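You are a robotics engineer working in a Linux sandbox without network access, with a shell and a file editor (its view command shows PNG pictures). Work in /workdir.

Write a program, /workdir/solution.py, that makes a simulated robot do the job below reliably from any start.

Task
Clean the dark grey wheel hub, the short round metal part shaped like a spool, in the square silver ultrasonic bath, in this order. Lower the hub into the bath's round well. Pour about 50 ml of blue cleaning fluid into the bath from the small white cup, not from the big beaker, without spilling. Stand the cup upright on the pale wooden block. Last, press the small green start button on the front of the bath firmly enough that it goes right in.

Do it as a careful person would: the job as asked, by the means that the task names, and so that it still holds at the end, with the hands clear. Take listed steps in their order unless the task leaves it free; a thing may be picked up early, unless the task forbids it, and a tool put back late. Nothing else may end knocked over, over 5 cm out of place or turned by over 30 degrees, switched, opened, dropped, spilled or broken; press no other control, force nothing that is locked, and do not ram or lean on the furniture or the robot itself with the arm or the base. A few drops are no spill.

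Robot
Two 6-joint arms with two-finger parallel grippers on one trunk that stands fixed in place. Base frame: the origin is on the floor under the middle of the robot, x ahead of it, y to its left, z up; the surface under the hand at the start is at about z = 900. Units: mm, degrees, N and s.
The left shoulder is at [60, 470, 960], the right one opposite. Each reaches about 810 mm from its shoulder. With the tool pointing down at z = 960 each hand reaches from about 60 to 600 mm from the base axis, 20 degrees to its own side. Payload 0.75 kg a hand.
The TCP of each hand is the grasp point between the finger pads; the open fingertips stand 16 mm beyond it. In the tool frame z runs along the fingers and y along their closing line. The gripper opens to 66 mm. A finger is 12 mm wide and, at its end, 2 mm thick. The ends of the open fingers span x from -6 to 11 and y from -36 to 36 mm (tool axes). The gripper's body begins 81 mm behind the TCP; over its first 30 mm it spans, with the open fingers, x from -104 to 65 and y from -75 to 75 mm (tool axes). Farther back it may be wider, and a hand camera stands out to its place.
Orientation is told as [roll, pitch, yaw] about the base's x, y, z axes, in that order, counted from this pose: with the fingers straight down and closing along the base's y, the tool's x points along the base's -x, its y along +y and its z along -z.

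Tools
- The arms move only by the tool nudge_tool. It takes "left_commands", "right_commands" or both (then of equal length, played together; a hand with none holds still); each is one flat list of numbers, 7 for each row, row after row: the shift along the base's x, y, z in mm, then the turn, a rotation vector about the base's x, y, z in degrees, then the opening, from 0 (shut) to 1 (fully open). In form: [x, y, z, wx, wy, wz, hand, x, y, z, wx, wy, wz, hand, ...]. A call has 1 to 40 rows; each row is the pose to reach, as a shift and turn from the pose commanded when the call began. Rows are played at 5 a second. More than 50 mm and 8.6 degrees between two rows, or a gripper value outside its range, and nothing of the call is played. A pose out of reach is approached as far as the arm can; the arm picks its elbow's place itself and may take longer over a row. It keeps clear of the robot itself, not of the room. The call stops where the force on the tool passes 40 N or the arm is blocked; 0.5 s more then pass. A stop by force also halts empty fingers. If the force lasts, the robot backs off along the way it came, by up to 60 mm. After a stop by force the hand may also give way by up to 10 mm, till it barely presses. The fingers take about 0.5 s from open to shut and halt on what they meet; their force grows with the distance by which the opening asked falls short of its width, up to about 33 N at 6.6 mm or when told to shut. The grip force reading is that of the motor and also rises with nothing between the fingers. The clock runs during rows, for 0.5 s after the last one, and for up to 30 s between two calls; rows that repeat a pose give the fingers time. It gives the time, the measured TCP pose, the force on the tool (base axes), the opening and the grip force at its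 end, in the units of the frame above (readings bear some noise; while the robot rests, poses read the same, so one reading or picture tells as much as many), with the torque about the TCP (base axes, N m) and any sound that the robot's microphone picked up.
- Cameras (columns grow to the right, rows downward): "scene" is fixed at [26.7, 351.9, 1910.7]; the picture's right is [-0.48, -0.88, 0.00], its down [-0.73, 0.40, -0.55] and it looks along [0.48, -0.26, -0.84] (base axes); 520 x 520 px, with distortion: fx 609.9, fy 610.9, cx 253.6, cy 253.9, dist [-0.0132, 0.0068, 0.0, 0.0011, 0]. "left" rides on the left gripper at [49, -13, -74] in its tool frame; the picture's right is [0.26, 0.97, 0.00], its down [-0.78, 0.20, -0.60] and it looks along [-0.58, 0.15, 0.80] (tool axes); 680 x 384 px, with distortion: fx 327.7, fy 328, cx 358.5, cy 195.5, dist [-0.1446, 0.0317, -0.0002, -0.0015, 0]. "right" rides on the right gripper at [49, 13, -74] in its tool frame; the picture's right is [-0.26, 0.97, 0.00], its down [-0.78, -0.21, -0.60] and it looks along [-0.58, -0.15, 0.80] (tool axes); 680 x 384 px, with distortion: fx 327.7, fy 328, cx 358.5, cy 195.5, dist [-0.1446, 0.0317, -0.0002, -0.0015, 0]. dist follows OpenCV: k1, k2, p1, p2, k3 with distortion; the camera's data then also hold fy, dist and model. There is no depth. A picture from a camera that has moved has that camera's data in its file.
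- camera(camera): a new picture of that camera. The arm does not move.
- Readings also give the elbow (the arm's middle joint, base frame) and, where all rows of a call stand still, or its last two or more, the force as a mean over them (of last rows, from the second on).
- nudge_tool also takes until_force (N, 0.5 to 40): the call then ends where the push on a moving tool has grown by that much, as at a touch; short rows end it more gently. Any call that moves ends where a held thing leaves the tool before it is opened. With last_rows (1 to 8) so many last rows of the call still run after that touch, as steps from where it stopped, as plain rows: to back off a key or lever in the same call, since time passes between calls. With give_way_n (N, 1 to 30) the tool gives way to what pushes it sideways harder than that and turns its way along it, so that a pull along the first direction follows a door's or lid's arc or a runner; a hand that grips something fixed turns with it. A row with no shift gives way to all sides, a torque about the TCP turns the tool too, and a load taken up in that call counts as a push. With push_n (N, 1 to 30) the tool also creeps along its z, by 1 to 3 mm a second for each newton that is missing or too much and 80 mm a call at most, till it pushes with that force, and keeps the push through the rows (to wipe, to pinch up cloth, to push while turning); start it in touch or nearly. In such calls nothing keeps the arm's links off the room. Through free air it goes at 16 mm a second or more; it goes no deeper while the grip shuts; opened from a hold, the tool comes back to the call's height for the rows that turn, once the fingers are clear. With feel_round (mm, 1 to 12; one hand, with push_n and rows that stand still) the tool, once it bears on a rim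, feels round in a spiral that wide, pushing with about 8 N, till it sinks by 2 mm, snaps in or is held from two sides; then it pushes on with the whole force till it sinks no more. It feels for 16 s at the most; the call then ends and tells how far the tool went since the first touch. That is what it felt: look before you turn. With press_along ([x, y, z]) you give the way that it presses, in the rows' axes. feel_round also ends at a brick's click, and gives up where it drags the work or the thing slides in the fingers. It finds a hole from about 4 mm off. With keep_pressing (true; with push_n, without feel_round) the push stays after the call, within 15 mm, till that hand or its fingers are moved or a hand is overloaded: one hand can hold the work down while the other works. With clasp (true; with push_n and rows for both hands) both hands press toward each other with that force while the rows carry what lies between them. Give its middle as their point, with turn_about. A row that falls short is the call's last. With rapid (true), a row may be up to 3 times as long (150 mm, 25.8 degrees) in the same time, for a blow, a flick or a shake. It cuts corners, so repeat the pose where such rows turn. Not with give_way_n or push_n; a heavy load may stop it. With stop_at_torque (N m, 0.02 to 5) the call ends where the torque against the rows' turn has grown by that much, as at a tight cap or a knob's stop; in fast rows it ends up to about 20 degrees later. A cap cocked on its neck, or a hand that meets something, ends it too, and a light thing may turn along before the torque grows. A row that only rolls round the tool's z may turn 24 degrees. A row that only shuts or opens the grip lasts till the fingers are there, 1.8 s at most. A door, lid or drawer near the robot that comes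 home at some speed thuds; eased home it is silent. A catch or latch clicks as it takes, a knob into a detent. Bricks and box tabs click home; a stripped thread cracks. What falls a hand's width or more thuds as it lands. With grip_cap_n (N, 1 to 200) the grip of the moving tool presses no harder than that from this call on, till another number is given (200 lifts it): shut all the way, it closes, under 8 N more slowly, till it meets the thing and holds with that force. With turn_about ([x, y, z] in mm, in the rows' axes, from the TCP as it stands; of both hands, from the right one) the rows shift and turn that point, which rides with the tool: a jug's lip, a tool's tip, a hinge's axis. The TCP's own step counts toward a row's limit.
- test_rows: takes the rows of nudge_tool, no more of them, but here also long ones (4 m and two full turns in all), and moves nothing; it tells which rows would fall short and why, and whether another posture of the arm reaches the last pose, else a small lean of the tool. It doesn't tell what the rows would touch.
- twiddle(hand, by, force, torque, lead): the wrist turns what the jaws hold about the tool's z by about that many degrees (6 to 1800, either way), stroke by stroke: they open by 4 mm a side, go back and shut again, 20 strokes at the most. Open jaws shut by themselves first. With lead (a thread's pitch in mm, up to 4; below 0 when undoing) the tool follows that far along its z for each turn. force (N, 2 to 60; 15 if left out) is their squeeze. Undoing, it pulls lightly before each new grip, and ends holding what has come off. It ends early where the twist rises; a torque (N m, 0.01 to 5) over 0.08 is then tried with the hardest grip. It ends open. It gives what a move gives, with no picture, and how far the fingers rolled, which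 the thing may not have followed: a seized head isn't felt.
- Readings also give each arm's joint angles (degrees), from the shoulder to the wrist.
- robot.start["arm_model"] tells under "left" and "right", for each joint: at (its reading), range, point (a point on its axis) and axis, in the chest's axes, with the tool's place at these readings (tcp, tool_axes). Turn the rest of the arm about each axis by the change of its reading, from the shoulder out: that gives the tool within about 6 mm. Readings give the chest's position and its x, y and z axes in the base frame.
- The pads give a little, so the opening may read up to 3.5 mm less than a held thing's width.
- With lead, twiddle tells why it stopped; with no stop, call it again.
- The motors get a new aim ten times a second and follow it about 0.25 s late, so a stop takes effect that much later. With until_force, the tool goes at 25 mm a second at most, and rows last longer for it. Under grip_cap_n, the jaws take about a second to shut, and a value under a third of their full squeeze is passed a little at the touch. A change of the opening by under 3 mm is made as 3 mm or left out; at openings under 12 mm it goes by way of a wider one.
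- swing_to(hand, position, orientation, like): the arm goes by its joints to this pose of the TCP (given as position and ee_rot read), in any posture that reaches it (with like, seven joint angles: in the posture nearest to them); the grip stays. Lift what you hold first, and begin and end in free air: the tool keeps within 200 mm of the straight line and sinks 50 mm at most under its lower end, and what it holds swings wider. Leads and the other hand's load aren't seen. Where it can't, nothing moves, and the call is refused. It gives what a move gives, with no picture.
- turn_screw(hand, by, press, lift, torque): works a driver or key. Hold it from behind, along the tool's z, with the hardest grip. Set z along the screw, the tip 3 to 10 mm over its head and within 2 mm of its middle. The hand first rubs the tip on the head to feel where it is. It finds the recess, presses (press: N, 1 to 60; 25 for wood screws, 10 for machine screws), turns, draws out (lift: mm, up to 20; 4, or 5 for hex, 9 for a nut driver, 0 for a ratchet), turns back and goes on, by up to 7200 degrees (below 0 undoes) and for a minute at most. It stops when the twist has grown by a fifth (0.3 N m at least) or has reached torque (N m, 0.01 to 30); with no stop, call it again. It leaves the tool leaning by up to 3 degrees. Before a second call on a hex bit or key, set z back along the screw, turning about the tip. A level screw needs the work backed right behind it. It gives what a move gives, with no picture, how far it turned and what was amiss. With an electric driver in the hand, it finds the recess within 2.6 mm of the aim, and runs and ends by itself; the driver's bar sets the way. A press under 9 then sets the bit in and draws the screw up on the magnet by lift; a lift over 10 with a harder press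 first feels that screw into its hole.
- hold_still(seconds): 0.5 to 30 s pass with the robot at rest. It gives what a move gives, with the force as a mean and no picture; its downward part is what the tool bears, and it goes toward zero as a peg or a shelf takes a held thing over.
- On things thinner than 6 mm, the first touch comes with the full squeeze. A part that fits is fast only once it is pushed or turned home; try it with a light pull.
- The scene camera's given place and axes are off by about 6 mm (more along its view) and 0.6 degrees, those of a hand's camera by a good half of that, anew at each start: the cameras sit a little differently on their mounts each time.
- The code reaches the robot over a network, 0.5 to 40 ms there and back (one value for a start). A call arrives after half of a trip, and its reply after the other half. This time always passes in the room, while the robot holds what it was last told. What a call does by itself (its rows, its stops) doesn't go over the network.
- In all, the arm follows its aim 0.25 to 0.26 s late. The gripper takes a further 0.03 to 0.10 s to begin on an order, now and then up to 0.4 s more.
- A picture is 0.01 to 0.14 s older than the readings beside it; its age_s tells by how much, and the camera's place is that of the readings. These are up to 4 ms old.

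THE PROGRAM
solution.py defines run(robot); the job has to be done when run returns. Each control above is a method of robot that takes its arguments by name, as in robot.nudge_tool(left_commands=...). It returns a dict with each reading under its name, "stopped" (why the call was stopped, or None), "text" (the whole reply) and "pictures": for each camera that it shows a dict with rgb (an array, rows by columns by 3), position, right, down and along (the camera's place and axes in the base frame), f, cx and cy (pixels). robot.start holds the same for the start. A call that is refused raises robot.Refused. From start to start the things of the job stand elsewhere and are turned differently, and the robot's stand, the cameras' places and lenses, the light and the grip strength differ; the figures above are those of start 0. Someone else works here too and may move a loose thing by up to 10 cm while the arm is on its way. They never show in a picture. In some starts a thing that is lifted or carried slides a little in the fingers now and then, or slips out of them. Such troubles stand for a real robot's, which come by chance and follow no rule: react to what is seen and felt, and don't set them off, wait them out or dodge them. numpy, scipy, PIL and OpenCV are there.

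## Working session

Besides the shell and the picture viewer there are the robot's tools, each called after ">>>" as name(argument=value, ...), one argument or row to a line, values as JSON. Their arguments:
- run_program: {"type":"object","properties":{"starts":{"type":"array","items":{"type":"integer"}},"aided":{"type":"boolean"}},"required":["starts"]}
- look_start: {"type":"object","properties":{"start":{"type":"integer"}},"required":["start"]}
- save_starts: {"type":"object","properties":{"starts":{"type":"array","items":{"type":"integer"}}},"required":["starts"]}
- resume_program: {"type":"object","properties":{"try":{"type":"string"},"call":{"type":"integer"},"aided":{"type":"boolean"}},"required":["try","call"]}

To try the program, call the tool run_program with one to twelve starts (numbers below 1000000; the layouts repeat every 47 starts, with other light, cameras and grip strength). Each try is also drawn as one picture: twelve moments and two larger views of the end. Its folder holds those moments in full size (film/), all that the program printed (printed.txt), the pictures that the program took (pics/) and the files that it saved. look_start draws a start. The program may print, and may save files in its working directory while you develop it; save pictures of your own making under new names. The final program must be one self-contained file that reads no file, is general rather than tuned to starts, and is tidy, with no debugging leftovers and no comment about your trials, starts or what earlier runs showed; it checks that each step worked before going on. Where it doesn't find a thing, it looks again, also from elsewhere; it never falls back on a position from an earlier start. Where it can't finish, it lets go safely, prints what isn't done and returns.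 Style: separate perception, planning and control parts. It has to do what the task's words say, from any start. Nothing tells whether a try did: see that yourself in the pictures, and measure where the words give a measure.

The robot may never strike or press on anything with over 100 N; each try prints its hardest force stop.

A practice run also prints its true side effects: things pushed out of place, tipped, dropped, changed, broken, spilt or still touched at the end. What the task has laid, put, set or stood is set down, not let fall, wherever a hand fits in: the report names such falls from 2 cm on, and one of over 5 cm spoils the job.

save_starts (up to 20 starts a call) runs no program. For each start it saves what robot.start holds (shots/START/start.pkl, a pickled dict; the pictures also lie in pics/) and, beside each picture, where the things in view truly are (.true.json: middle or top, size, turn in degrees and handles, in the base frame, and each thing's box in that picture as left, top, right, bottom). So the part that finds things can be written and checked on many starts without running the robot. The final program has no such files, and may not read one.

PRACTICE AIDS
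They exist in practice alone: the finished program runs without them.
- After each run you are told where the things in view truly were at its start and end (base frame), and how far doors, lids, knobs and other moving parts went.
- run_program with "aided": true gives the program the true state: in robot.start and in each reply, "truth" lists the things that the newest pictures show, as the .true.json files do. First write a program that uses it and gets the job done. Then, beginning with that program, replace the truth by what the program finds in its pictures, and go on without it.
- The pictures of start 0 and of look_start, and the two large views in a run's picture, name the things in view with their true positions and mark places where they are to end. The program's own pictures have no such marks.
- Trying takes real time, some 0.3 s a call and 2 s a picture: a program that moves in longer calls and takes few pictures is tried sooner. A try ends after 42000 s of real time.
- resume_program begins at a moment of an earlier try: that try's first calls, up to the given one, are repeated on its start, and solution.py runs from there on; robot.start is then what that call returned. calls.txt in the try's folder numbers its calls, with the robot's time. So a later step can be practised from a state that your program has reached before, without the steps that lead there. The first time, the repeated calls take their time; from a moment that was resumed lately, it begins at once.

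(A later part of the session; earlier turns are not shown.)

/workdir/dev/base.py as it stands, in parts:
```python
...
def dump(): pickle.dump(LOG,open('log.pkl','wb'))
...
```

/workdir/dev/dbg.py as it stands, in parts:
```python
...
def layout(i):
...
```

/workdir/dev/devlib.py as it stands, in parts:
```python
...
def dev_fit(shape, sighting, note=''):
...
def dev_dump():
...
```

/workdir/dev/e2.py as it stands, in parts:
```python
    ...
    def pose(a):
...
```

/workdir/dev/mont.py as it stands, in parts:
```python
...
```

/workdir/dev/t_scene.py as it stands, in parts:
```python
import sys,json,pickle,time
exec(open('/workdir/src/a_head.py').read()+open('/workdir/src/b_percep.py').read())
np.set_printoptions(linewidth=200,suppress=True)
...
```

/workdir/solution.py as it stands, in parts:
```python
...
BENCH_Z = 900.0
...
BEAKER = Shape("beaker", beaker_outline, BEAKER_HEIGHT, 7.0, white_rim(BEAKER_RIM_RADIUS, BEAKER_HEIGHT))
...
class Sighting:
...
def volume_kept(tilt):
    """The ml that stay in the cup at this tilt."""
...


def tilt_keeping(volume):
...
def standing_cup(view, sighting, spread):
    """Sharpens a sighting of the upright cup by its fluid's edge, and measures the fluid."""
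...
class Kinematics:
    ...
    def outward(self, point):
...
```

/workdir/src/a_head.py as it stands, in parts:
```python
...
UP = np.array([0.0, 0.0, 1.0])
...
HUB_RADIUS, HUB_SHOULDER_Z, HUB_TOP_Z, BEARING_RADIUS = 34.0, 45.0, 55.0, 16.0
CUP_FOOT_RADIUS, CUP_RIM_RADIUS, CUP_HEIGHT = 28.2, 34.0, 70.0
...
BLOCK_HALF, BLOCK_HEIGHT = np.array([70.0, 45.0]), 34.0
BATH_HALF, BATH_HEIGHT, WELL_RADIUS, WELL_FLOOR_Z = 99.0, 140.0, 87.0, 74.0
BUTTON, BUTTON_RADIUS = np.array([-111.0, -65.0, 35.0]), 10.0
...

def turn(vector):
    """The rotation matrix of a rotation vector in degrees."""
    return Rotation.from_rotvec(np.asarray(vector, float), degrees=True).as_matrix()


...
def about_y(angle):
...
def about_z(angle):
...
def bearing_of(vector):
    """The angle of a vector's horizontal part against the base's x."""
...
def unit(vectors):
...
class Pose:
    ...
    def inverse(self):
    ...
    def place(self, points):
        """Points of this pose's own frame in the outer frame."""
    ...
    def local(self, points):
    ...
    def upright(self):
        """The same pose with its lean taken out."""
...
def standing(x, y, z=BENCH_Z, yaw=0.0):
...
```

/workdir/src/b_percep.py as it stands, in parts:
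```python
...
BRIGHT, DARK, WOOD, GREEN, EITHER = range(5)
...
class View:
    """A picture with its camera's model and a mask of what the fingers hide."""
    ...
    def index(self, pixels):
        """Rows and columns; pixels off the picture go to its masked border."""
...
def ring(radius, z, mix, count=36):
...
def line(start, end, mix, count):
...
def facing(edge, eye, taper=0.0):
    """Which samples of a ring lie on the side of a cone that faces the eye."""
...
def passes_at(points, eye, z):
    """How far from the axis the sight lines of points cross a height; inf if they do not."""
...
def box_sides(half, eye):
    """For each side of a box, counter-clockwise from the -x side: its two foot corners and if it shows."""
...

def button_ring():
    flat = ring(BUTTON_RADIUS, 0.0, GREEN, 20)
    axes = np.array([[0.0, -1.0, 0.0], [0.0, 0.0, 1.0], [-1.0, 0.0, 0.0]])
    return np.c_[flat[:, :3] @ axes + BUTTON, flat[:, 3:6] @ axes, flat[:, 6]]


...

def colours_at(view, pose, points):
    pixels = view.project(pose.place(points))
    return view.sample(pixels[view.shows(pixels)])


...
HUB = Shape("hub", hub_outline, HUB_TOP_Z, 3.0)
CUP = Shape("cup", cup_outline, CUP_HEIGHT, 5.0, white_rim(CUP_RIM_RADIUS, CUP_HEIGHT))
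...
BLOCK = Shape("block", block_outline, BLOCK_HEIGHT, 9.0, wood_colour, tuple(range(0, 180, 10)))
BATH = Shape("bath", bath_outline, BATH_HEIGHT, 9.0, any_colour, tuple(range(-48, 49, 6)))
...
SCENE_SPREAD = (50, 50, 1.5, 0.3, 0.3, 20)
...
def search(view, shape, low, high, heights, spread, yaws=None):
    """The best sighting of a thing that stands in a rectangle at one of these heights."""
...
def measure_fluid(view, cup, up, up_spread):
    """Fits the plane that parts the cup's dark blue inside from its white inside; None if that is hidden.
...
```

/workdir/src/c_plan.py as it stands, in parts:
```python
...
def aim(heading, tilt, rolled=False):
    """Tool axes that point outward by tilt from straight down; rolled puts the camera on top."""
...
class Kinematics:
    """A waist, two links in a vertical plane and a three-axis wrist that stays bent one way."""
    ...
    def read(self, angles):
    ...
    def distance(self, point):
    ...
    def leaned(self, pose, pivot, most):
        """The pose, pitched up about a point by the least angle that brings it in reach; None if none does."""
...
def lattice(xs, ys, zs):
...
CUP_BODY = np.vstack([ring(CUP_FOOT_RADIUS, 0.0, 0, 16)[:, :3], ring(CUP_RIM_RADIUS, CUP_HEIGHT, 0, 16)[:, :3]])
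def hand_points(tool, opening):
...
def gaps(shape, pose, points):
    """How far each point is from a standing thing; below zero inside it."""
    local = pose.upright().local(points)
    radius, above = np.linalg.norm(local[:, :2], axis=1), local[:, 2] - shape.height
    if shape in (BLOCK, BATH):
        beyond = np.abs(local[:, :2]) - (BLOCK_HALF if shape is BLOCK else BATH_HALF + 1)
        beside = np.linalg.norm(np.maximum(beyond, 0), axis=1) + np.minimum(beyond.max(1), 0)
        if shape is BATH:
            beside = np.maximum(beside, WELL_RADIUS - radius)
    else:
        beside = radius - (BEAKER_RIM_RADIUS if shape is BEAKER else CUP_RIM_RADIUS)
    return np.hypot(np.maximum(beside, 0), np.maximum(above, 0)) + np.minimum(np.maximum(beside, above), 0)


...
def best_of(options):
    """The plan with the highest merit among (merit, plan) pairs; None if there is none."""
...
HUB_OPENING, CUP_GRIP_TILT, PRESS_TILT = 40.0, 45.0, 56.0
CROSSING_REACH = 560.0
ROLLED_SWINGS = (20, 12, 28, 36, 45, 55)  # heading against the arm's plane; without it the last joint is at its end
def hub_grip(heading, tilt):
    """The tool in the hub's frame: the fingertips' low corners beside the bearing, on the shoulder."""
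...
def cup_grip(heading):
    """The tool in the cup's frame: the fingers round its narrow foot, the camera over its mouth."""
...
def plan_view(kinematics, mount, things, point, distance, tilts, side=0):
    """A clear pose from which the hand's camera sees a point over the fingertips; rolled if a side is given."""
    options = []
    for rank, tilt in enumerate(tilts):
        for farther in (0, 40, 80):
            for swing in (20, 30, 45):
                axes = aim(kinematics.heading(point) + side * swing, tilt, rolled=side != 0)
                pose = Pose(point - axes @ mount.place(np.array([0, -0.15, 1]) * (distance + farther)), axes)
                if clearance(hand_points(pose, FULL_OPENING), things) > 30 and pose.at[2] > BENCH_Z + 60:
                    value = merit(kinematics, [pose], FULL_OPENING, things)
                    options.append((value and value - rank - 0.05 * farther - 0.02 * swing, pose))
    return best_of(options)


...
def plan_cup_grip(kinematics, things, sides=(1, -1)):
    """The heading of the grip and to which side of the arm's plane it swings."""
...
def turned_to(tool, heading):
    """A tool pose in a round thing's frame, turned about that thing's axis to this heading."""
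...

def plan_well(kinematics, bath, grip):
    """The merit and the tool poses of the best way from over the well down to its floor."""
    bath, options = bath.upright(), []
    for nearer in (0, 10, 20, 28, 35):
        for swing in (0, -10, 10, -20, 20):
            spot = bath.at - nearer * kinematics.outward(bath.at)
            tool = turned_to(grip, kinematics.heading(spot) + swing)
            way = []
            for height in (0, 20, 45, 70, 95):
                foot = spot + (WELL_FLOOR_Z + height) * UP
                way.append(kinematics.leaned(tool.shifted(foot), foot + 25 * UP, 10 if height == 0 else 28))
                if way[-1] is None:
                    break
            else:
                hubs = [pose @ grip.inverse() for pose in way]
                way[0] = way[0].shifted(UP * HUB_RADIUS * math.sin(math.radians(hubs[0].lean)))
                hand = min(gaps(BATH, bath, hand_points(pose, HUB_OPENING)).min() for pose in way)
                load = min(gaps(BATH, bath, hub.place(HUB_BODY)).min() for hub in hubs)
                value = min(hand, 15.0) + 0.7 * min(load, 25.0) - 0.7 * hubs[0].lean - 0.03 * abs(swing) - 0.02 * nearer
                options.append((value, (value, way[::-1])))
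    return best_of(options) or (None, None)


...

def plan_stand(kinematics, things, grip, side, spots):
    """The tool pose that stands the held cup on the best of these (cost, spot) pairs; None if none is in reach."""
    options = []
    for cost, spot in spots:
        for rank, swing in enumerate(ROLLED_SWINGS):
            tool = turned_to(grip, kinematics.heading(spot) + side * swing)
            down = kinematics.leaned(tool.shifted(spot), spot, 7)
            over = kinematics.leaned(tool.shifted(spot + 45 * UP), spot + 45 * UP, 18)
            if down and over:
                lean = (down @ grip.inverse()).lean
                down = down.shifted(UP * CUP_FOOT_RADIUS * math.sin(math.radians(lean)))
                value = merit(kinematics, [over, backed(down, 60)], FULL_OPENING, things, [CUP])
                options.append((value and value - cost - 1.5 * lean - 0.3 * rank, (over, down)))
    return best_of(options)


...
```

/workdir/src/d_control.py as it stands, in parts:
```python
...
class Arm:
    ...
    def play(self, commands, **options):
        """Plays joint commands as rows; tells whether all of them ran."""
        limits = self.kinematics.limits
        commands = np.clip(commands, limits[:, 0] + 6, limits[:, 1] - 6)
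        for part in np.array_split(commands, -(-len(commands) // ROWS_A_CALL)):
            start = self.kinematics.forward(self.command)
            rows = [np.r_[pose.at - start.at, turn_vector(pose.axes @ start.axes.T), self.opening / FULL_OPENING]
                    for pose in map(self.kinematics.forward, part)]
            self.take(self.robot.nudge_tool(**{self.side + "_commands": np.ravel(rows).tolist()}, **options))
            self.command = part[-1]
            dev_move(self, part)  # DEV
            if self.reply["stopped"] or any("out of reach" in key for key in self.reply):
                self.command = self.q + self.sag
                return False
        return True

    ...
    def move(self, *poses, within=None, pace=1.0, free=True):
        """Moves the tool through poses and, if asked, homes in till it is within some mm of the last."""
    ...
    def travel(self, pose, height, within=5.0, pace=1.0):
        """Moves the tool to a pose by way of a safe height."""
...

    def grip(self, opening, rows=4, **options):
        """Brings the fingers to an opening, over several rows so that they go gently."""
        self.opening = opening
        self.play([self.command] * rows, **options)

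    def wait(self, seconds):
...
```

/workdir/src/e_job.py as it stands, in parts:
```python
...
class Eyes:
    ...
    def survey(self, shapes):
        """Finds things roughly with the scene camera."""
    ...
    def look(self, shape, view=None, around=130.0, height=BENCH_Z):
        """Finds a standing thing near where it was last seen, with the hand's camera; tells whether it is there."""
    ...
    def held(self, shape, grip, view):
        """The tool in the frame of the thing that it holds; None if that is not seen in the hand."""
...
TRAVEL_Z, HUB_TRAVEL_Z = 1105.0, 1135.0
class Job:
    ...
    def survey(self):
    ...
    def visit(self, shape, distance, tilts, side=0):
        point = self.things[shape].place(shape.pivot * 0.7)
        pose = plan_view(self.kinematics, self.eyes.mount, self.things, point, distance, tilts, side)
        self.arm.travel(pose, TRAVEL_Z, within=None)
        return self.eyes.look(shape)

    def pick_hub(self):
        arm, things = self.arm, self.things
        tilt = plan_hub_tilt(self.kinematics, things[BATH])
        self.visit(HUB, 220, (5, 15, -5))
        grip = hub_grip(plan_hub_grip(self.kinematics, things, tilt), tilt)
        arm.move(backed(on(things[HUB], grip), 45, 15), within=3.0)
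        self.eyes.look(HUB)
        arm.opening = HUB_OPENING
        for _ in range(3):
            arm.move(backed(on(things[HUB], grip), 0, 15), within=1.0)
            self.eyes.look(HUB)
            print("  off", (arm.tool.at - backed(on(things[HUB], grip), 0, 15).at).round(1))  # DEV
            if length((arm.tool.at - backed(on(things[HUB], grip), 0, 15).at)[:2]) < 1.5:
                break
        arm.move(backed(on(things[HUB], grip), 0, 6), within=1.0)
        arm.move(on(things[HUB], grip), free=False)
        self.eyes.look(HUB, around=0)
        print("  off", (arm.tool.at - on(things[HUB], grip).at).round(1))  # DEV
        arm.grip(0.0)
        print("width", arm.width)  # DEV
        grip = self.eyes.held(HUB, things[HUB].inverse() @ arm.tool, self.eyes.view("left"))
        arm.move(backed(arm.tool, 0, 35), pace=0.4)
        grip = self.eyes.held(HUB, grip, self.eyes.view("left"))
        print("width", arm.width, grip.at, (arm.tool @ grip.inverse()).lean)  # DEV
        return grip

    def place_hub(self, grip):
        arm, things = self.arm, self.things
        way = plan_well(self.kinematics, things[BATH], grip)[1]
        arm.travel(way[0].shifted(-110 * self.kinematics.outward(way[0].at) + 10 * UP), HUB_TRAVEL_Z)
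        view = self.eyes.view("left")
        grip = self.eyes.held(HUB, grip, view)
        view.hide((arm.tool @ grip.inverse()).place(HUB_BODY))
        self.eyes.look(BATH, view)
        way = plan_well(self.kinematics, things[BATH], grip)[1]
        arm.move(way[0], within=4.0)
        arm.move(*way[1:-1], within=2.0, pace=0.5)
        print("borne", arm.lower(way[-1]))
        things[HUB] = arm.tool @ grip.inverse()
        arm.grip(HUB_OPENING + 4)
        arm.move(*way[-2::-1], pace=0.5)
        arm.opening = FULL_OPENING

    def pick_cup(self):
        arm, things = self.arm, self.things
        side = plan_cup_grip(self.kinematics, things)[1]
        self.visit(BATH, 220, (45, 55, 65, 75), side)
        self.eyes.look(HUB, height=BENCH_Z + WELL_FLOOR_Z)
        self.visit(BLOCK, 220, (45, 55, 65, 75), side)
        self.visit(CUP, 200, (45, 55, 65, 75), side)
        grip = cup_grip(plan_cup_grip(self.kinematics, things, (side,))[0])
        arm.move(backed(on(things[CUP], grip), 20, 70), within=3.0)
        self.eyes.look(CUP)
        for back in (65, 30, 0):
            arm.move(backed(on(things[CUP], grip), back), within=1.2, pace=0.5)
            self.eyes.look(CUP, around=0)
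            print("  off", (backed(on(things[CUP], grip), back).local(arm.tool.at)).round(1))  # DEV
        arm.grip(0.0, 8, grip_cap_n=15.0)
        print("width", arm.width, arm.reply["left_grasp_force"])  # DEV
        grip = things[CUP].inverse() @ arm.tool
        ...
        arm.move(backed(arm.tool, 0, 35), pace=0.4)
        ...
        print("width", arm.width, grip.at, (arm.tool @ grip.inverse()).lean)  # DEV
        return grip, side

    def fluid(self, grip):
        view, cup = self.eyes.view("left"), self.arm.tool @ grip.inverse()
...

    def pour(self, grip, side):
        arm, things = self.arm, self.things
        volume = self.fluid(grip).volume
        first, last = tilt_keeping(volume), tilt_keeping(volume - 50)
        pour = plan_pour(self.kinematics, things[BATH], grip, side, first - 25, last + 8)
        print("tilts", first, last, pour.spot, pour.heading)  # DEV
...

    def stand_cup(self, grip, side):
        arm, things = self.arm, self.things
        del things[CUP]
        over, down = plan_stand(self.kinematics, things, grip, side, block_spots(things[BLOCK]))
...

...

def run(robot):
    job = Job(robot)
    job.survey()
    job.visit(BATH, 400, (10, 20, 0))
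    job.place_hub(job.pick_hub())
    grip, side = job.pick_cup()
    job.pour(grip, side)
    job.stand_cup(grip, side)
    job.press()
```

View /workdir/viz/a.png

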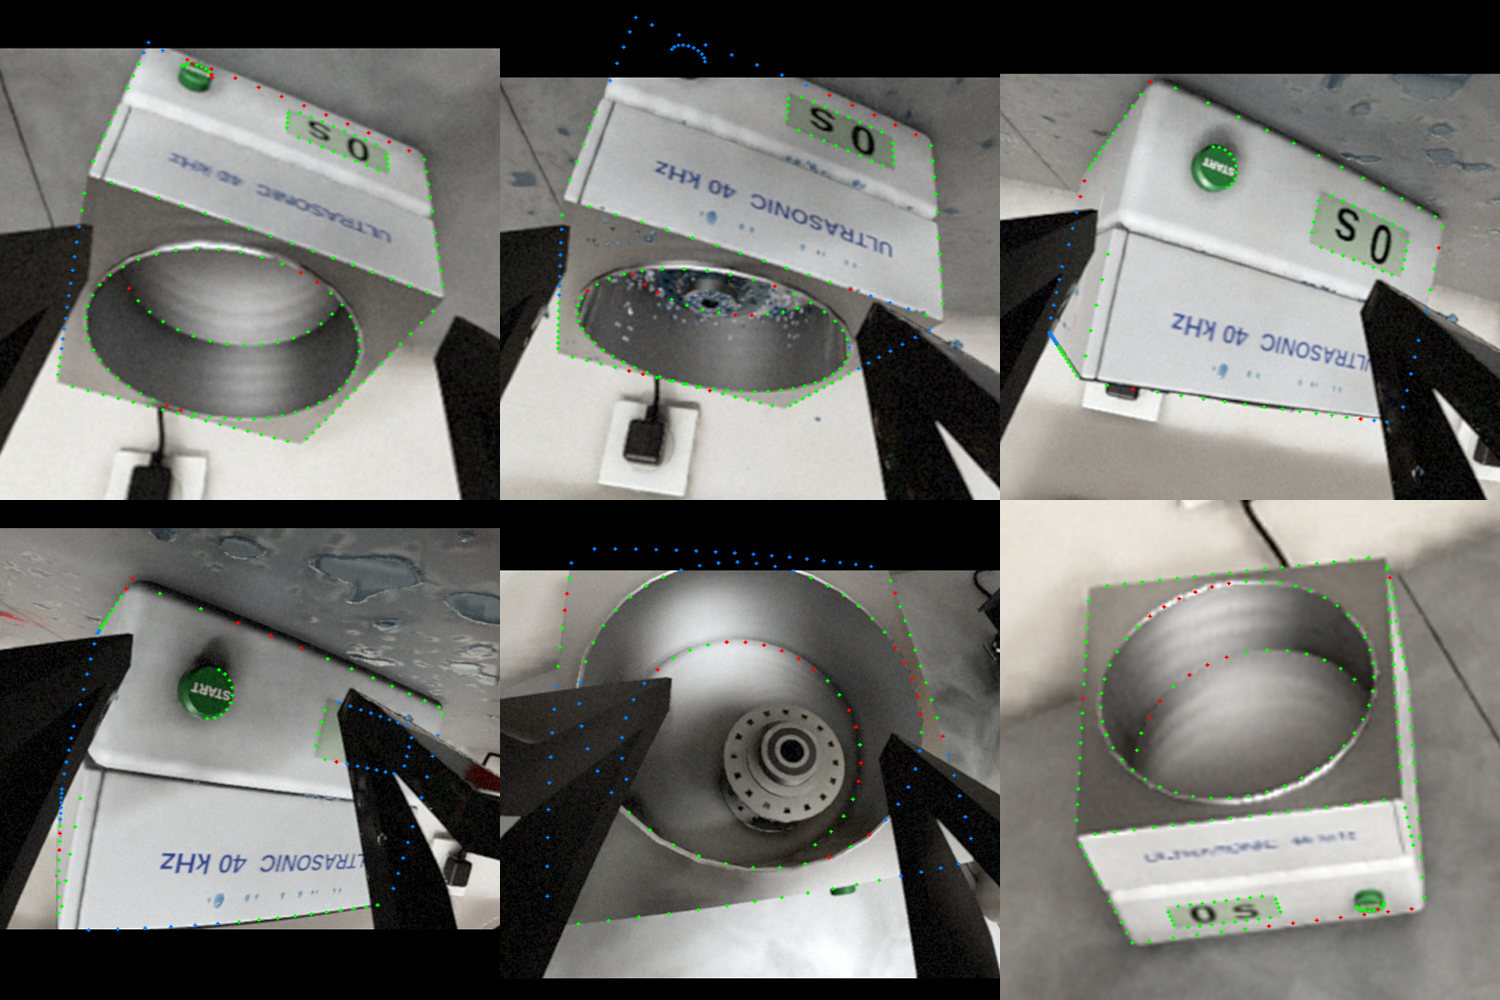

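```bash
cd /workdir && python3 - <<'E'
p='src/a_head.py'; s=open(p).read()
a=s.index('BATH_HALF, BATH_HEIGHT'); b=s.index('def turn(vector)')
s=s[:a]+'''BATH_HALF, BATH_TOP_Z, BATH_HEIGHT, PANEL_X = 100.0, 138.3, 142.0, -105.0
WELL_RADIUS, WELL_FLOOR_RADIUS, WELL_FLOOR_Z = 87.7, 82.0, 74.3
BUTTON, BUTTON_RADIUS = np.array([-113.0, -65.0, 35.0]), 9.8
DISPLAY_Y, DISPLAY_Z = (-4.4, 65.8), (22.5, 50.7)


'''+s[b:]
open(p,'w').write(s)
p='src/b_percep.py'; s=open(p).read()
a=s.index('def button_ring():'); b=s.index('def colours_at(')
s=s[:a]+'''def button_outline(eye):
    """In the bath's frame."""
    seat = Pose(np.r_[PANEL_X, BUTTON[1:]], about_y(-90))
    eye, proud = seat.local(eye), PANEL_X - BUTTON[0] - 1
    face, foot = ring(BUTTON_RADIUS - 0.3, proud, GREEN, 24), ring(BUTTON_RADIUS, 0.0, GREEN, 24)
    outline = np.vstack([face[~facing(face, eye)], foot[facing(foot, eye)]])
    return np.c_[seat.place(outline[:, :3]), outline[:, 3:6] @ seat.axes.T, outline[:, 6]]


def bath_outline(eye):
    """The bath's front faces its own -x."""
    sides, top, edges = box_sides((BATH_HALF, BATH_HALF), eye), UP * BATH_TOP_Z, []
    above = eye[2] > BATH_HEIGHT + 10
    if above:
        floor = ring(WELL_FLOOR_RADIUS, WELL_FLOOR_Z, EITHER, 30)
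        edges += [ring(WELL_RADIUS, BATH_HEIGHT, EITHER, 48), floor[passes_at(floor, eye, BATH_HEIGHT) < WELL_RADIUS - 3]]
    for k, (a, b, shows) in enumerate(sides):
        if shows or above:
            edges.append(line(a + top, b + top, DARK if k == 0 and shows and above else EITHER, 20 if k == 0 else 12))
        if shows or sides[k - 1][2]:
            edges.append(line(a + top / 2, a + top, EITHER, 6))
    if sides[0][2]:
        (right, left), (low, high) = DISPLAY_Y, DISPLAY_Z
        corners = [(PANEL_X, y, z) for y, z in ((left, low), (right, low), (right, high), (left, high))]
        edges += [line(corners[k - 1], corners[k], GREEN, 8 if k % 2 else 4) for k in range(4)]
        edges += [line((PANEL_X + 1.5, BATH_HALF, 5.5), (PANEL_X + 1.5, -BATH_HALF, 5.5), BRIGHT, 14), button_outline(eye)]
    return np.vstack(edges)


'''+s[b:]
open(p,'w').write(s)

p='src/c_plan.py'; s=open(p).read()
s=s.replace("(BLOCK_HALF if shape is BLOCK else BATH_HALF + 1)","(BLOCK_HALF if shape is BLOCK else (-PANEL_X, BATH_HALF))").replace("beside = np.maximum(beside, WELL_RADIUS - radius)","beside = np.maximum(beside, WELL_RADIUS - 3 - radius)")
a=s.index('def plan_well('); b=s.index('def plan_stand(')
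s=s[:a]+'''def plan_well(kinematics, bath, grip, side):
    """The merit and the tool poses of the best way down into the well, to its side away from the pour."""
    bath, options = bath.upright(), []
    for aside in (55, 40, 25, 10):
        for swing in (0, -12, 12):
            spot = bath.at - HUB_OFF_MIDDLE * about_z(kinematics.heading(bath.at) + side * aside)[:, 0]
            tool = turned_to(grip, kinematics.heading(spot) + swing)
            feet = [spot + (WELL_FLOOR_Z + height) * UP for height in (0, 20, 45, 70, 95)]
            way = [kinematics.leaned(tool.shifted(foot), foot + 25 * UP, 28 if k else 10) for k, foot in enumerate(feet)]
            if all(way):
                lean = (way[0] @ grip.inverse()).lean
                way[0] = way[0].shifted(UP * HUB_RADIUS * math.sin(math.radians(lean)))
                room = min(gaps(BATH, bath, hand_points(pose, HUB_OPENING)).min() for pose in way)
                value = min(room, 18.0) - 0.7 * lean - 0.03 * abs(swing) + 0.1 * aside
                options.append((value, (value, way[::-1])))
    return best_of(options) or (None, None)


def plan_hub_tilt(kinematics, bath, side):
    """How far the hand has to tilt on the hub so that it reaches into the well."""
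    return best_of([(plan_well(kinematics, bath, hub_grip(0, tilt), side)[0], tilt) for tilt in (25, 30, 35, 40)])


@dataclass(frozen=True, eq=False)
class Pour:
    """Tips the held cup, sideways and forward, by rolling the last joint alone."""
    level: Pose  # the tool while the cup is upright
    grip: Pose
    side: int

    def rolled(self, roll):
        return Pose(self.level.at, self.level.axes @ about_z(-self.side * roll))

    def tool(self, tilt):
        rolls = np.arange(10.0, 150.0, 10.0)
        return self.rolled(np.interp(tilt, [(self.rolled(roll) @ self.grip.inverse()).lean for roll in rolls], rolls))

    def shifted(self, shift):
        return replace(self, level=self.level.shifted(shift))


def stream(cup):
    """Where the fluid may fall from a tilted cup: off its foot, off its lip and thrown past the lip."""
    way = unit(cup.axes[:, 2] * [1, 1, 0])
    down = unit(cup.axes[:, 2] * cup.axes[2, 2] - UP)
    lip = cup.place(UP * CUP_HEIGHT) + CUP_RIM_RADIUS * down
    return np.array([cup.at + CUP_FOOT_RADIUS * down, lip, lip + 25 * way])[:, :2]


def plan_pour(kinematics, things, grip, side, tilts):
    """The lowest pour over these tilts whose stream stays well inside the rim and misses the hub."""
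    bath, hub, options = things[BATH].upright(), things[HUB].upright(), []
    for swing in (0, 10):
        heading = kinematics.heading(bath.at) + side * swing
        axes = aim(heading, CUP_GRIP_TILT, rolled=True)
        middle = Pour(Pose(bath.at + (BATH_HEIGHT + 24) * UP, axes), grip, side)
        tools = [middle.tool(tilt) for tilt in tilts]
        cups = [tool @ grip.inverse() for tool in tools]
        hand = np.vstack([hand_points(tool, 2 * CUP_FOOT_RADIUS) for tool in tools])
        body, falls = np.vstack([cup.place(CUP_BODY) for cup in cups]), np.array([stream(cup) for cup in cups[1:]])
        for shift in lattice(range(-60, 1, 6), range(-54, 55, 6), (0,)) @ about_z(heading).T:
            inside = WELL_RADIUS - np.linalg.norm(falls + (shift - bath.at)[:2], axis=2).max()
            if inside < 15:
                continue
            off_hub = np.linalg.norm(falls[:, 1:] + (shift - hub.at)[:2], axis=2).min() - HUB_RADIUS
            for rise in range(0, 60, 4):
                moved = shift + rise * UP
                if min(gaps(BATH, bath, hand + moved).min() - 4, gaps(BATH, bath, body + moved).min(),
                       (body + moved)[:, 2].min() - hub.at[2] - HUB_TOP_Z) > 11:
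                    break
            spare = min(kinematics.spare(tool.shifted(moved)) for tool in tools)
            if spare > 0:
                options.append((min(inside, 35) + min(off_hub, 22) - 0.3 * rise + 0.2 * min(spare, 20), middle.shifted(moved)))
    return best_of(options)


'''+s[b:]
s=s.replace('CROSSING_REACH = 560.0','CROSSING_REACH, HUB_OFF_MIDDLE = 560.0, 35.0')
open(p,'w').write(s)

p='src/d_control.py'; s=open(p).read()
s=s.replace("                self.command = self.q + self.sag\n","                self.command = self.q\n")
open(p,'w').write(s)
E
cat > dev/t_plan.py <<'E'
exec(open('/workdir/dev/dbg.py').read())
for i in map(int,sys.argv[1:]):
    s0,th=layout(i); K=Kinematics(s0,'left'); t0=time.time(); th[BATH]=th[BATH].shifted(2.5*th[BATH].axes[:,0])
    side=plan_cup_grip(K,th)[1]
    tilt=plan_hub_tilt(K,th[BATH],side); g=hub_grip(0,tilt); val,way=plan_well(K,th[BATH],g,side); hub=way[-1]@g.inverse()
    F=standing(*th[BATH].at,K.heading(th[BATH].at))
    o=f'{i:2d} D{K.distance(th[BATH].at):.0f} side {side:2d} tilt {tilt} hub {F.local(hub.at)[:2].round()} lean {hub.lean:.0f}/{(way[0]@g.inverse()).lean:.0f} hand {min(gaps(BATH,th[BATH],hand_points(p,43)).min() for p in way):.0f}'
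    th[HUB]=hub.upright(); t1=time.time()
    for sd in (side,-side):
        p=plan_pour(K,th,cup_grip(0),sd,[20,42,55,68])
        if p is None: o+=' | None'; continue
        c=p.tool(55)@cup_grip(0).inverse(); f=stream(c); q=K.inverse(p.tool(20))
        o+=f' | z {p.level.at[2]:.0f} foot {np.linalg.norm(f[0]-th[BATH].at[:2]):.0f} lip {F.local(np.r_[f[1],0])[:2].round()} offhub {np.linalg.norm(f[1]-hub.at[:2]):.0f} q3 {q[2]:.0f} q6 {q[5]:.0f}'
    print(o,'%.1f %.1f'%(t1-t0,time.time()-t1))
E
python3 dev/t_plan.py $(seq 0 39) | sort -k2 | awk 'NR%3==0 || NR>35'
```

```text
14 D596 side  1 tilt 25 hub [-27. -22.] lean 0/0 hand 17 | z 1082 foot 18 lip [-25.  35.] offhub 58 q3 71 q6 148 | z 1082 foot 41 lip [-25. -11.] offhub 12 q3 70 q6 -144 0.1 0.1
31 D600 side  1 tilt 25 hub [-27. -22.] lean 0/1 hand 17 | z 1082 foot 18 lip [-25.  35.] offhub 58 q3 69 q6 148 | z 1082 foot 41 lip [-25. -11.] offhub 12 q3 69 q6 -144 0.1 0.1
25 D620 side -1 tilt 25 hub [-27.  22.] lean 0/5 hand 17 | z 1082 foot 18 lip [-25. -35.] offhub 58 q3 62 q6 -149 | z 1082 foot 41 lip [-25.  11.] offhub 12 q3 62 q6 145 0.1 0.1
22 D641 side -1 tilt 25 hub [-27.  22.] lean 0/10 hand 17 | z 1082 foot 18 lip [-25. -35.] offhub 58 q3 53 q6 -149 | z 1082 foot 41 lip [-25.  11.] offhub 12 q3 53 q6 145 0.1 0.1
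 7 D655 side  1 tilt 25 hub [-26. -23.] lean 1/12 hand 17 | z 1086 foot 18 lip [-25.  35.] offhub 58 q3 45 q6 149 | z 1086 foot 41 lip [-25. -11.] offhub 12 q3 45 q6 -146 0.1 0.1
37 D666 side  1 tilt 30 hub [-20. -29.] lean 0/11 hand 14 | z 1082 foot 18 lip [-25.  35.] offhub 64 q3 40 q6 149 | z 1082 foot 54 lip [-42.   8.] offhub 43 q3 40 q6 -130 0.1 0.1
23 D670 side -1 tilt 30 hub [-20.  29.] lean 1/12 hand 14 | z 1086 foot 18 lip [-25. -35.] offhub 64 q3 35 q6 -149 | z 1086 foot 54 lip [-42.  -8.] offhub 43 q3 35 q6 131 0.1 0.1
21 D678 side  1 tilt 30 hub [-26. -23.] lean 1/12 hand 14 | z 1086 foot 18 lip [-25.  35.] offhub 58 q3 27 q6 150 | z 1086 foot 41 lip [-25. -11.] offhub 12 q3 26 q6 -147 0.1 0.1
24 D682 side  1 tilt 30 hub [-26. -23.] lean 2/13 hand 14 | z 1086 foot 17 lip [-31.  35.] offhub 58 q3 30 q6 149 | z 1086 foot 54 lip [-42.   8.] offhub 35 q3 22 q6 -133 0.1 0.1
 3 D696 side -1 tilt 35 hub [-19.  29.] lean 2/13 hand 11 | z 1086 foot 42 lip [-43. -11.] offhub 46 q3 25 q6 -147 | z 1086 foot 54 lip [-43.  -1.] offhub 38 q3 24 q6 146 0.1 0.1
 0 D700 side -1 tilt 35 hub [-26.  23.] lean 1/12 hand 12 | None | None 0.1 0.1
30 D708 side -1 tilt 35 hub [-26.  23.] lean 3/14 hand 11 | None | None 0.2 0.1
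34 D709 side  1 tilt 35 hub [-18. -29.] lean 5/16 hand 11 | None | None 0.2 0.1
 6 D709 side -1 tilt 35 hub [-26.  23.] lean 3/14 hand 11 | None | None 0.2 0.1
17 D710 side -1 tilt 35 hub [-31.  15.] lean 2/13 hand 11 | None | None 0.2 0.1
26 D716 side -1 tilt 40 hub [-27.  22.] lean 0/11 hand 8 | None | None 0.2 0.1
```

```bash
cd /workdir && python3 - <<'E'
p='src/c_plan.py'; s=open(p).read()
s=s.replace('''    for swing in (0, 10):
        heading = kinematics.heading(bath.at) + side * swing
        axes = aim(heading, CUP_GRIP_TILT, rolled=True)
        middle = Pour(Pose(bath.at + (BATH_HEIGHT + 24) * UP, axes), grip, side)
''','''    for swing, pitch in lattice((0, -10, -20), (40, 45, 50, 55, 60), (0,))[:, :2]:
        heading = kinematics.heading(bath.at) + side * swing
        middle = Pour(Pose(bath.at + (BATH_HEIGHT + 24) * UP, aim(heading, pitch, rolled=True)), grip, side)
''').replace("lattice(range(-60, 1, 6), range(-54, 55, 6), (0,))","lattice(range(-48, 49, 8), range(-56, 57, 8), (0,))")
s=s.replace("options.append((min(inside, 35) + min(off_hub, 22) - 0.3 * rise + 0.2 * min(spare, 20), middle.shifted(moved)))","""value = min(inside, 35) + 0.7 * min(off_hub, 25) - 0.3 * rise - 0.2 * pitch + 0.2 * min(spare, 15)
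                options.append((value, middle.shifted(moved)))""")
s=s.replace('    level: Pose  # the tool while the cup is upright','    level: Pose  # the tool before it rolls')
s=s.replace("for aside in (55, 40, 25, 10):","for aside in (85, 70, 55, 40, 25):").replace("+ 0.1 * aside","+ 0.15 * aside").replace("560.0, 35.0","560.0, 37.0")
open(p,'w').write(s)
p='dev/t_plan.py'; s=open(p).read()
s=s.replace("for sd in (side,-side):","for sd in (side,):").replace("[20,42,55,68]","[28,42,55,68]").replace("p.tool(20)","p.tool(28)").replace("f' | z {","f' | T {math.degrees(math.acos(-p.level.axes[2,2])):.0f} sw {bearing_of(p.level.axes[:,2])-K.heading(th[BATH].at):.0f} end {np.linalg.norm(f[2]-th[BATH].at[:2]):.0f} z {")
open(p,'w').write(s)
E
python3 dev/t_plan.py 14 25 7 23 24 3 0 30 34 17 26
cat > /tmp/v.py <<'E'
exec(open('/workdir/dev/dbg.py').read())
o=[]
for i in range(40):
    s0,th=layout(i); v=View(s0['pictures']['scene']); s=search(v,CUP,th[CUP].at[:2]-50,th[CUP].at[:2]+50,[900],SCENE_SPREAD)
    f=measure_fluid(v,s.pose,UP,.3); o.append(f and round(f.volume))
print(o)
E
python3 /tmp/v.py
```

```text
14 D596 side  1 tilt 25 hub [ -3. -37.] lean 0/5 hand 17 | T 50 sw 0 end 52 z 1082 foot 39 lip [-1. 28.] offhub 65 q3 69 q6 138 0.1 0.8
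25 D620 side -1 tilt 25 hub [-3. 37.] lean 0/10 hand 17 | T 50 sw 0 end 52 z 1082 foot 39 lip [ -1. -28.] offhub 65 q3 60 q6 -138 0.1 0.8
 7 D655 side  1 tilt 30 hub [ -3. -37.] lean 1/12 hand 14 | T 50 sw 0 end 52 z 1082 foot 39 lip [-1. 28.] offhub 65 q3 43 q6 139 0.1 0.8
23 D670 side -1 tilt 35 hub [-3. 37.] lean 0/11 hand 12 | T 50 sw 10 end 52 z 1082 foot 39 lip [  4. -28.] offhub 65 q3 34 q6 -154 0.1 0.8
24 D682 side  1 tilt 35 hub [ -2. -37.] lean 3/14 hand 11 | T 55 sw 0 end 51 z 1082 foot 39 lip [-2. 27.] offhub 64 q3 36 q6 142 0.2 0.8
 3 D696 side -1 tilt 35 hub [-11.  35.] lean 4/15 hand 10 | T 55 sw 10 end 54 z 1086 foot 33 lip [ -5. -29.] offhub 64 q3 31 q6 -159 0.2 0.9
 0 D700 side -1 tilt 40 hub [-13.  35.] lean 0/11 hand 8 | T 55 sw 10 end 54 z 1082 foot 33 lip [ -5. -29.] offhub 64 q3 28 q6 -158 0.2 0.8
30 D708 side -1 tilt 40 hub [-21.  30.] lean 0/11 hand 8 | T 55 sw 10 end 58 z 1082 foot 28 lip [-13. -30.] offhub 61 q3 28 q6 -159 0.2 0.8
34 D709 side  1 tilt 40 hub [-12. -35.] lean 2/13 hand 8 | T 55 sw -10 end 51 z 1082 foot 35 lip [-14.  22.] offhub 57 q3 28 q6 157 0.2 0.8
17 D710 side -1 tilt 40 hub [-21.  30.] lean 0/11 hand 7 | T 55 sw 10 end 51 z 1082 foot 35 lip [-14. -22.] offhub 53 q3 27 q6 -157 0.2 0.8
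26 D716 side -1 tilt 35 hub [-9. 35.] lean 8/19 hand 9 | T 55 sw 10 end 57 z 1086 foot 32 lip [-22. -24.] offhub 60 q3 28 q6 -158 0.2 0.9
[84, 73, 61, 66, 75, 83, 67, 91, 80, 94, 66, 78, 66, 95, 96, 90, 78, 69, 76, 70, 89, 84, 94, 68, 69, 70, 78, 68, 70, 49, 59, 72, 86, 81, 71, 73, 78, 80, 87, 69]
```

```bash
cd /workdir && python3 - <<'E'
p='src/d_control.py'; s=open(p).read()
s=s.replace('''    def grip(self, opening''','''    def roll(self, pose, rate, hold=0.0):
        """Turns the last joint alone to where this pose has it, at so many degrees a second."""
        angle = self.kinematics.inverse(pose)[5] - self.calibration.offsets[5] - self.q[5]
        shares = np.linspace(0, 1, 2 + int(5 * abs(angle) / rate))[1:]
        shares = np.r_[shares - 0.5 * np.sin(2 * np.pi * shares) / (2 * np.pi), np.ones(round(5 * hold))]
        resting = self.q + self.sag
        return self.play([resting + np.eye(6)[5] * (share * angle + np.sign(angle) * self.friction[5]) for share in shares])

    def grip(self, opening''')
open(p,'w').write(s)
p='src/e_job.py'; s=open(p).read()
s=s.replace("tilt = plan_hub_tilt(self.kinematics, things[BATH])","self.side = plan_cup_grip(self.kinematics, things)[1]\n        tilt = plan_hub_tilt(self.kinematics, things[BATH], self.side)")
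s=s.replace("plan_well(self.kinematics, things[BATH], grip)[1]","plan_well(self.kinematics, things[BATH], grip, self.side)[1]")
s=s.replace('''        side = plan_cup_grip(self.kinematics, things)[1]
        self.visit(BATH, 220, (45, 55, 65, 75), side)
        self.eyes.look(HUB, height=BENCH_Z + WELL_FLOOR_Z)
''','''        side = self.side
        self.visit(HUB, 240, (45, 55, 65, 75), side)
        self.eyes.look(BATH)
''')
s=s.replace("return self.eyes.look(shape)","return self.eyes.look(shape, height=BENCH_Z + WELL_FLOOR_Z * (self.things[shape].at[2] > 950))")
s=s.replace("        return grip, side\n","        self.grip = self.measure(grip)[0]\n")
a=s.index("    def fluid(self, grip):"); b=s.index("    def stand_cup(")
s=s[:a]+'''    def measure(self, grip):
        view = self.eyes.view("left")
        grip = self.eyes.held(CUP, grip, view) or grip
        sighting, fluid = standing_cup(view, Sighting(self.arm.tool @ grip.inverse(), 0, 0), (4, 4, 4, 5, 5, 0.1))
        dev_fit(CUP, sighting, "fluid")  # DEV
        print("  fluid", fluid and (round(fluid.volume, 1), round(fluid.tilt, 1), round(fluid.misfit, 3)), self.arm.width)  # DEV
        return sighting.pose.inverse() @ self.arm.tool, fluid.volume

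    def fluid(self, grip):
        view = self.eyes.view("left")
        cup = self.arm.tool @ (self.eyes.held(CUP, grip, view) or grip).inverse()
        fluid = measure_fluid(view, cup, cup.axes[2], 3.0)
        print("  fluid", fluid and (round(fluid.volume, 1), round(fluid.tilt, 1), round(fluid.misfit, 3), round(volume_kept(fluid.tilt), 1)), self.arm.width)  # DEV
        return fluid

    def pour(self):
        arm, things, side = self.arm, self.things, self.side
        grip, volume = self.measure(self.grip)
        first, last = tilt_keeping(volume), tilt_keeping(volume - 50)
        pour = plan_pour(self.kinematics, things, grip, side, [first - 16, first - 3, (first + last) / 2, last + 3])
        upright = turned_to(grip, self.kinematics.heading(things[BATH].at) + 20 * side)
        upright = Pose(pour.level.at - 40 * self.kinematics.outward(pour.level.at) + 15 * UP, upright.axes)
        print("tilts", first, last, pour.level.at, stream(pour.tool(55) @ grip.inverse()), things[BATH].at, things[HUB].at)  # DEV
        arm.travel(upright, TRAVEL_Z + 10, within=None, pace=0.6)
        grip, volume = self.measure(grip)
        pour = replace(pour, grip=grip)
        arm.move(pour.tool(first - 16), within=3.0, pace=0.4)
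        self.fluid(grip)
        dev_pour(self, pour, grip, volume)
        arm.wait(4.0)
        self.fluid(grip)
        arm.move(upright, pace=0.4)
        self.grip = self.measure(grip)[0]

'''+s[b:]
s=s.replace('''    def stand_cup(self, grip, side):
        arm, things = self.arm, self.things
''','''    def stand_cup(self):
        arm, things, grip, side = self.arm, self.things, self.grip, self.side
''').replace('''        self.fluid(grip)
        self.eyes.view("scene")
        arm.move(down''','''        self.measure(grip)
        self.eyes.view("scene")
        arm.move(down''')
a=s.index("def run(robot):")
s=s[:a]+'''def run(robot):
    job = Job(robot)
    job.survey()
    job.visit(BATH, 400, (10, 20, 0))
    job.place_hub(job.pick_hub())
    job.pick_cup()
    dev_checkpoint(job, "pour")  # DEV
    job.pour()
    job.stand_cup()
    dev_checkpoint(job, "press")  # DEV
'''
open(p,'w').write(s)
E
cat >> dev/devlib.py <<'E'
class Counted:
    def __init__(s, robot): s._r = robot; s.calls = 0
    def __getattr__(s, name):
        a = getattr(s._r, name)
        if name in ('start', 'Refused'): return a
        def call(*x, **k):
            s.calls += 1
            return a(*x, **k)
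        return call
def dev_plain(v):
    if isinstance(v, Pose): return ('__pose', v.at, v.axes)
    return v
def dev_checkpoint(job, name):
    def arm(a): return dict(vars={k: v for k, v in vars(a).items() if k not in ('robot', 'kinematics', 'calibration', 'reply')}, kin=vars(a.kinematics), cal={k: v for k, v in vars(a.calibration).items() if k != 'kinematics'}, reply={k: v for k, v in a.reply.items() if k not in ('pictures', 'truth')})
    def plain(d): return {k: dev_plain(v) for k, v in d.items() if isinstance(v, (Pose, int, float, bool, str, np.ndarray, np.generic, type(None)))}
    state = dict(arm=arm(job.arm), other=arm(job.other), eyes=plain(vars(job.eyes)), job=plain(vars(job)), things={s.name: dev_plain(p) for s, p in job.things.items()}, calls=job.arm.robot.calls)
    pickle.dump(state, open('ckpt_%s.pkl' % name, 'wb')); print('CHECKPOINT', name, 'call', job.arm.robot.calls, 't', job.arm.reply['t'])
def dev_restore(robot, blob):
    import base64
    st = pickle.loads(base64.b64decode(blob))
    def un(v): return Pose(v[1], v[2]) if isinstance(v, tuple) and v and v[0] == '__pose' else v
    def make(cls, d):
        o = cls.__new__(cls); vars(o).update({k: un(v) for k, v in d.items()}); return o
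    def arm(d):
        k = make(Kinematics, d['kin']); return make(Arm, dict(d['vars'], robot=robot, kinematics=k, calibration=make(Calibration, dict(d['cal'], kinematics=k)), reply=d['reply']))
    a = arm(st['arm']); shapes = {s.name: s for s in (HUB, CUP, BEAKER, BLOCK, BATH)}; things = {shapes[n]: un(p) for n, p in st['things'].items()}
    eyes = make(Eyes, dict(st['eyes'], robot=robot, arm=a, things=things)); robot.calls = st['calls']
    return make(Job, dict(st['job'], arm=a, other=arm(st['other']), kinematics=a.kinematics, eyes=eyes, things=things))
E
cat > dev/build.py <<'E'
import sys,glob,base64,pickle
# usage: build.py [final] [extra.py ...] [ckpt.pkl]
args=sys.argv[1:]; final='final' in args
parts=[open(f).read() for f in sorted(glob.glob('/workdir/src/*.py'))]
if final:
    text='\n\n'.join(parts); text=''.join(l for l in text.splitlines(True) if '# DEV' not in l)
else:
    text='\n\n'.join(parts+[open('/workdir/dev/devlib.py').read()]+[open(a).read() for a in args if a.endswith('.py')])
    ck=[a for a in args if a.endswith('.pkl')]
    if ck:
        b=open(ck[0],'rb').read(); print('call',pickle.loads(b)['calls'])
        text+='\ndef run(robot):\n    resumed(dev_restore(robot,%r))\n'%base64.b64encode(b).decode()
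    text+='''
_run = run
def run(robot):
    try: _run(Counted(robot))
    finally: dev_dump()
'''
open('/workdir/solution.py','w').write(text)
compile(text,'solution.py','exec')
E
cat > dev/x_pour.py <<'E'
RATE, HOLD, OVER = 35.0, 0.6, 0.0
def dev_pour(job, pour, grip, volume):
    arm = job.arm
    first, last = tilt_keeping(volume), tilt_keeping(volume - 50)
    print('POUR', volume, first, last + OVER, RATE, HOLD)
    arm.roll(pour.tool(last + OVER), RATE, HOLD)
    job.fluid(grip); job.eyes.view('scene'); print(arm.reply['t'], arm.reply['left_force'])
    arm.roll(pour.tool(first - 16), 70.0)
    print(arm.reply['t'])
def resumed(job):
    job.pour(); job.stand_cup()
E
python3 dev/build.py dev/x_pour.py
```

```text
(no output)
```

>>> run_program(
  starts=[0],
  aided=true,
)

```text
start 0: the program crashed; ended at 3 s after 3 calls; force stops 0; side effects: none; picture: runs/008_start0/film.png
truly, at the start (base frame, mm): wheel hub with a proud bearing middle [323.0, 132.0, 922.0], turned -153.0 degrees; ultrasonic bath middle [727.0, 265.0, 970.0], turned -111.0 degrees; degreaser cup middle [503.0, 85.0, 935.0], turned 18.0 degrees; pine offcut middle [335.0, -29.0, 917.0], turned 12.0 degrees; ultrasonic bath start button middle [605.0, 242.0, 935.0], slid to -0.0 (shut 0.0, open 4.0); tarnished brass strip middle [329.0, -415.0, 906.0], turned 90.0 degrees; beaker of cleaning fluid middle [468.0, 430.0, 965.0], turned 90.0 degrees; oily rag middle [370.0, 344.0, 902.0], its own corners [[425.0, 317.0, 901.0], [423.0, 317.0, 903.0], [315.0, 319.0, 903.0], [316.0, 319.0, 901.0]], 72% lying open; greasy sprocket middle [360.0, -650.0, 901.0], turned 90.0 degrees; red charger lead middle [451.0, 615.0, 908.0]; red charger clip middle [488.0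, 660.0, 946.0], turned 90.0 degrees; rusty steel bar middle [388.0, -200.0, 906.0], turned -90.0 degrees; black charger clip middle [488.0, 740.0, 946.0], turned 90.0 degrees; hub bearing middle [323.0, 132.0, 950.0], slid to 0.0 (shut 0.0, open 9.0); black charger lead middle [451.0, 785.0, 908.0]; car charger dial middle [647.0, 658.0, 975.0], turned to 0.0 degrees (shut 0.0, open 140.0)
truly, at the end (base frame, mm): wheel hub with a proud bearing middle [323.0, 132.0, 922.0], turned -153.0 degrees; ultrasonic bath middle [727.0, 265.0, 970.0], turned -111.0 degrees; degreaser cup middle [503.0, 85.0, 935.0], turned 18.0 degrees; pine offcut middle [335.0, -29.0, 917.0], turned 12.0 degrees; ultrasonic bath start button middle [605.0, 242.0, 935.0], slid to -0.0 (shut 0.0, open 4.0); greasy sprocket middle [360.0, -650.0, 901.0], turned 90.0 degrees; red charger clip middle [488.0, 660.0, 946.0], turned 90.0 degrees; red charger lead middle [451.0, 615.0, 908.0]; black charger clip middle [488.0, 740.0, 946.0], turned 90.0 degrees; tarnished brass strip middle [329.0, -415.0, 906.0], turned 90.0 degrees; black charger lead middle [451.0, 785.0, 908.0]; beaker of cleaning fluid middle [468.0, 430.0, 965.0], turned 90.0 degrees; oily rag middle [370.0, 344.0, 902.0], its own corners [[425.0, 317.0, 901.0], [423.0, 317.0, 903.0], [315.0, 319.0, 903.0], [316.0, 319.0, 901.0]], 72% lying open
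truly, parts that move: ultrasonic bath start button slides from 0 (shut) to 4 (open) mm: -0 at the start, -0 to -0 on the way, -0 at the end; hub bearing slides from 0 (shut) to 9 (open) mm: 0 at the start, 0 to 0 on the way, 0 at the end; car charger dial turns from 0 (shut) to 140 (open) degrees: 0 at the start, 0 to 0 on the way, 0 at the end
mount [ 48.8 -13.8 -76.4] [ 48.3 -12.7 -75.2]
 p0 scene bath  at [732.4 279.  899.3] lean 0.0 sup 0.81 view 1.00 true [727.0, 265.0, 970.0] err [ 5. 14. -1.]
 p0 scene hub  at [328.  147.3 900. ] lean 0.0 sup 0.73 view 1.00 true [323.0, 132.0, 922.0] err [ 5. 15.  0.]
 p0 scene cup  at [507.4 101.4 899.9] lean 0.0 sup 0.81 view 1.00 true [503.0, 85.0, 935.0] err [ 4. 16. -0.]
 p0 scene block  at [340.7 -11.1 899.7] lean 0.1 sup 0.79 view 1.00 true [335.0, -29.0, 917.0] err [ 6. 18. -0.]
 p0 scene beaker  at [471.9 442.4 900. ] lean 0.0 sup 0.66 view 1.00 true [468.0, 430.0, 965.0] err [ 4. 12. -0.]
Traceback (most recent call last):
  File "solution.py", line 1418, in run
    try: _run(Counted(robot))
         ~~~~^^^^^^^^^^^^^^^^
  File "solution.py", line 1338, in run
    job.visit(BATH, 400, (10, 20, 0))
    ~~~~~~~~~^^^^^^^^^^^^^^^^^^^^^^^^
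  File "solution.py", line 1202, in visit
    self.arm.travel(pose, TRAVEL_Z, within=None)
    ~~~~~~~~~~~~~~~^^^^^^^^^^^^^^^^^^^^^^^^^^^^^
  File "solution.py", line 1088, in travel
    if not self.move(*route(self.kinematics, self.tool, pose, height), within=within, pace=pace):
                      ~~~~~^^^^^^^^^^^^^^^^^^^^^^^^^^^^^^^^^^^^^^^^^^
  File "solution.py", line 826, in route
    way = [pose.shifted(UP * max(height - pose.at[2], 0.0)) for pose in (start, end)]
           ^^^^^^^^^^^^
AttributeError: 'NoneType' object has no attribute 'shifted'
```

```bash
cd /workdir && python3 - <<'E'
p='src/c_plan.py'; s=open(p).read()
s=s.replace("for farther in (0, 40, 80):","for farther in (0, 40, -40, 80, -80):").replace("- 0.05 * farther","- 0.05 * abs(farther)").replace("for swing in (20, 30, 45):\n                axes","for swing in (20, 30, 45) if side else (0,):\n                axes")
open(p,'w').write(s)
p='src/e_job.py'; s=open(p).read()
s=s.replace("job.visit(BATH, 400, (10, 20, 0))","job.visit(BATH, 400, (20, 25, 15, 30))")
open(p,'w').write(s)
E
python3 dev/build.py dev/x_pour.py
```

```text
(no output)
```

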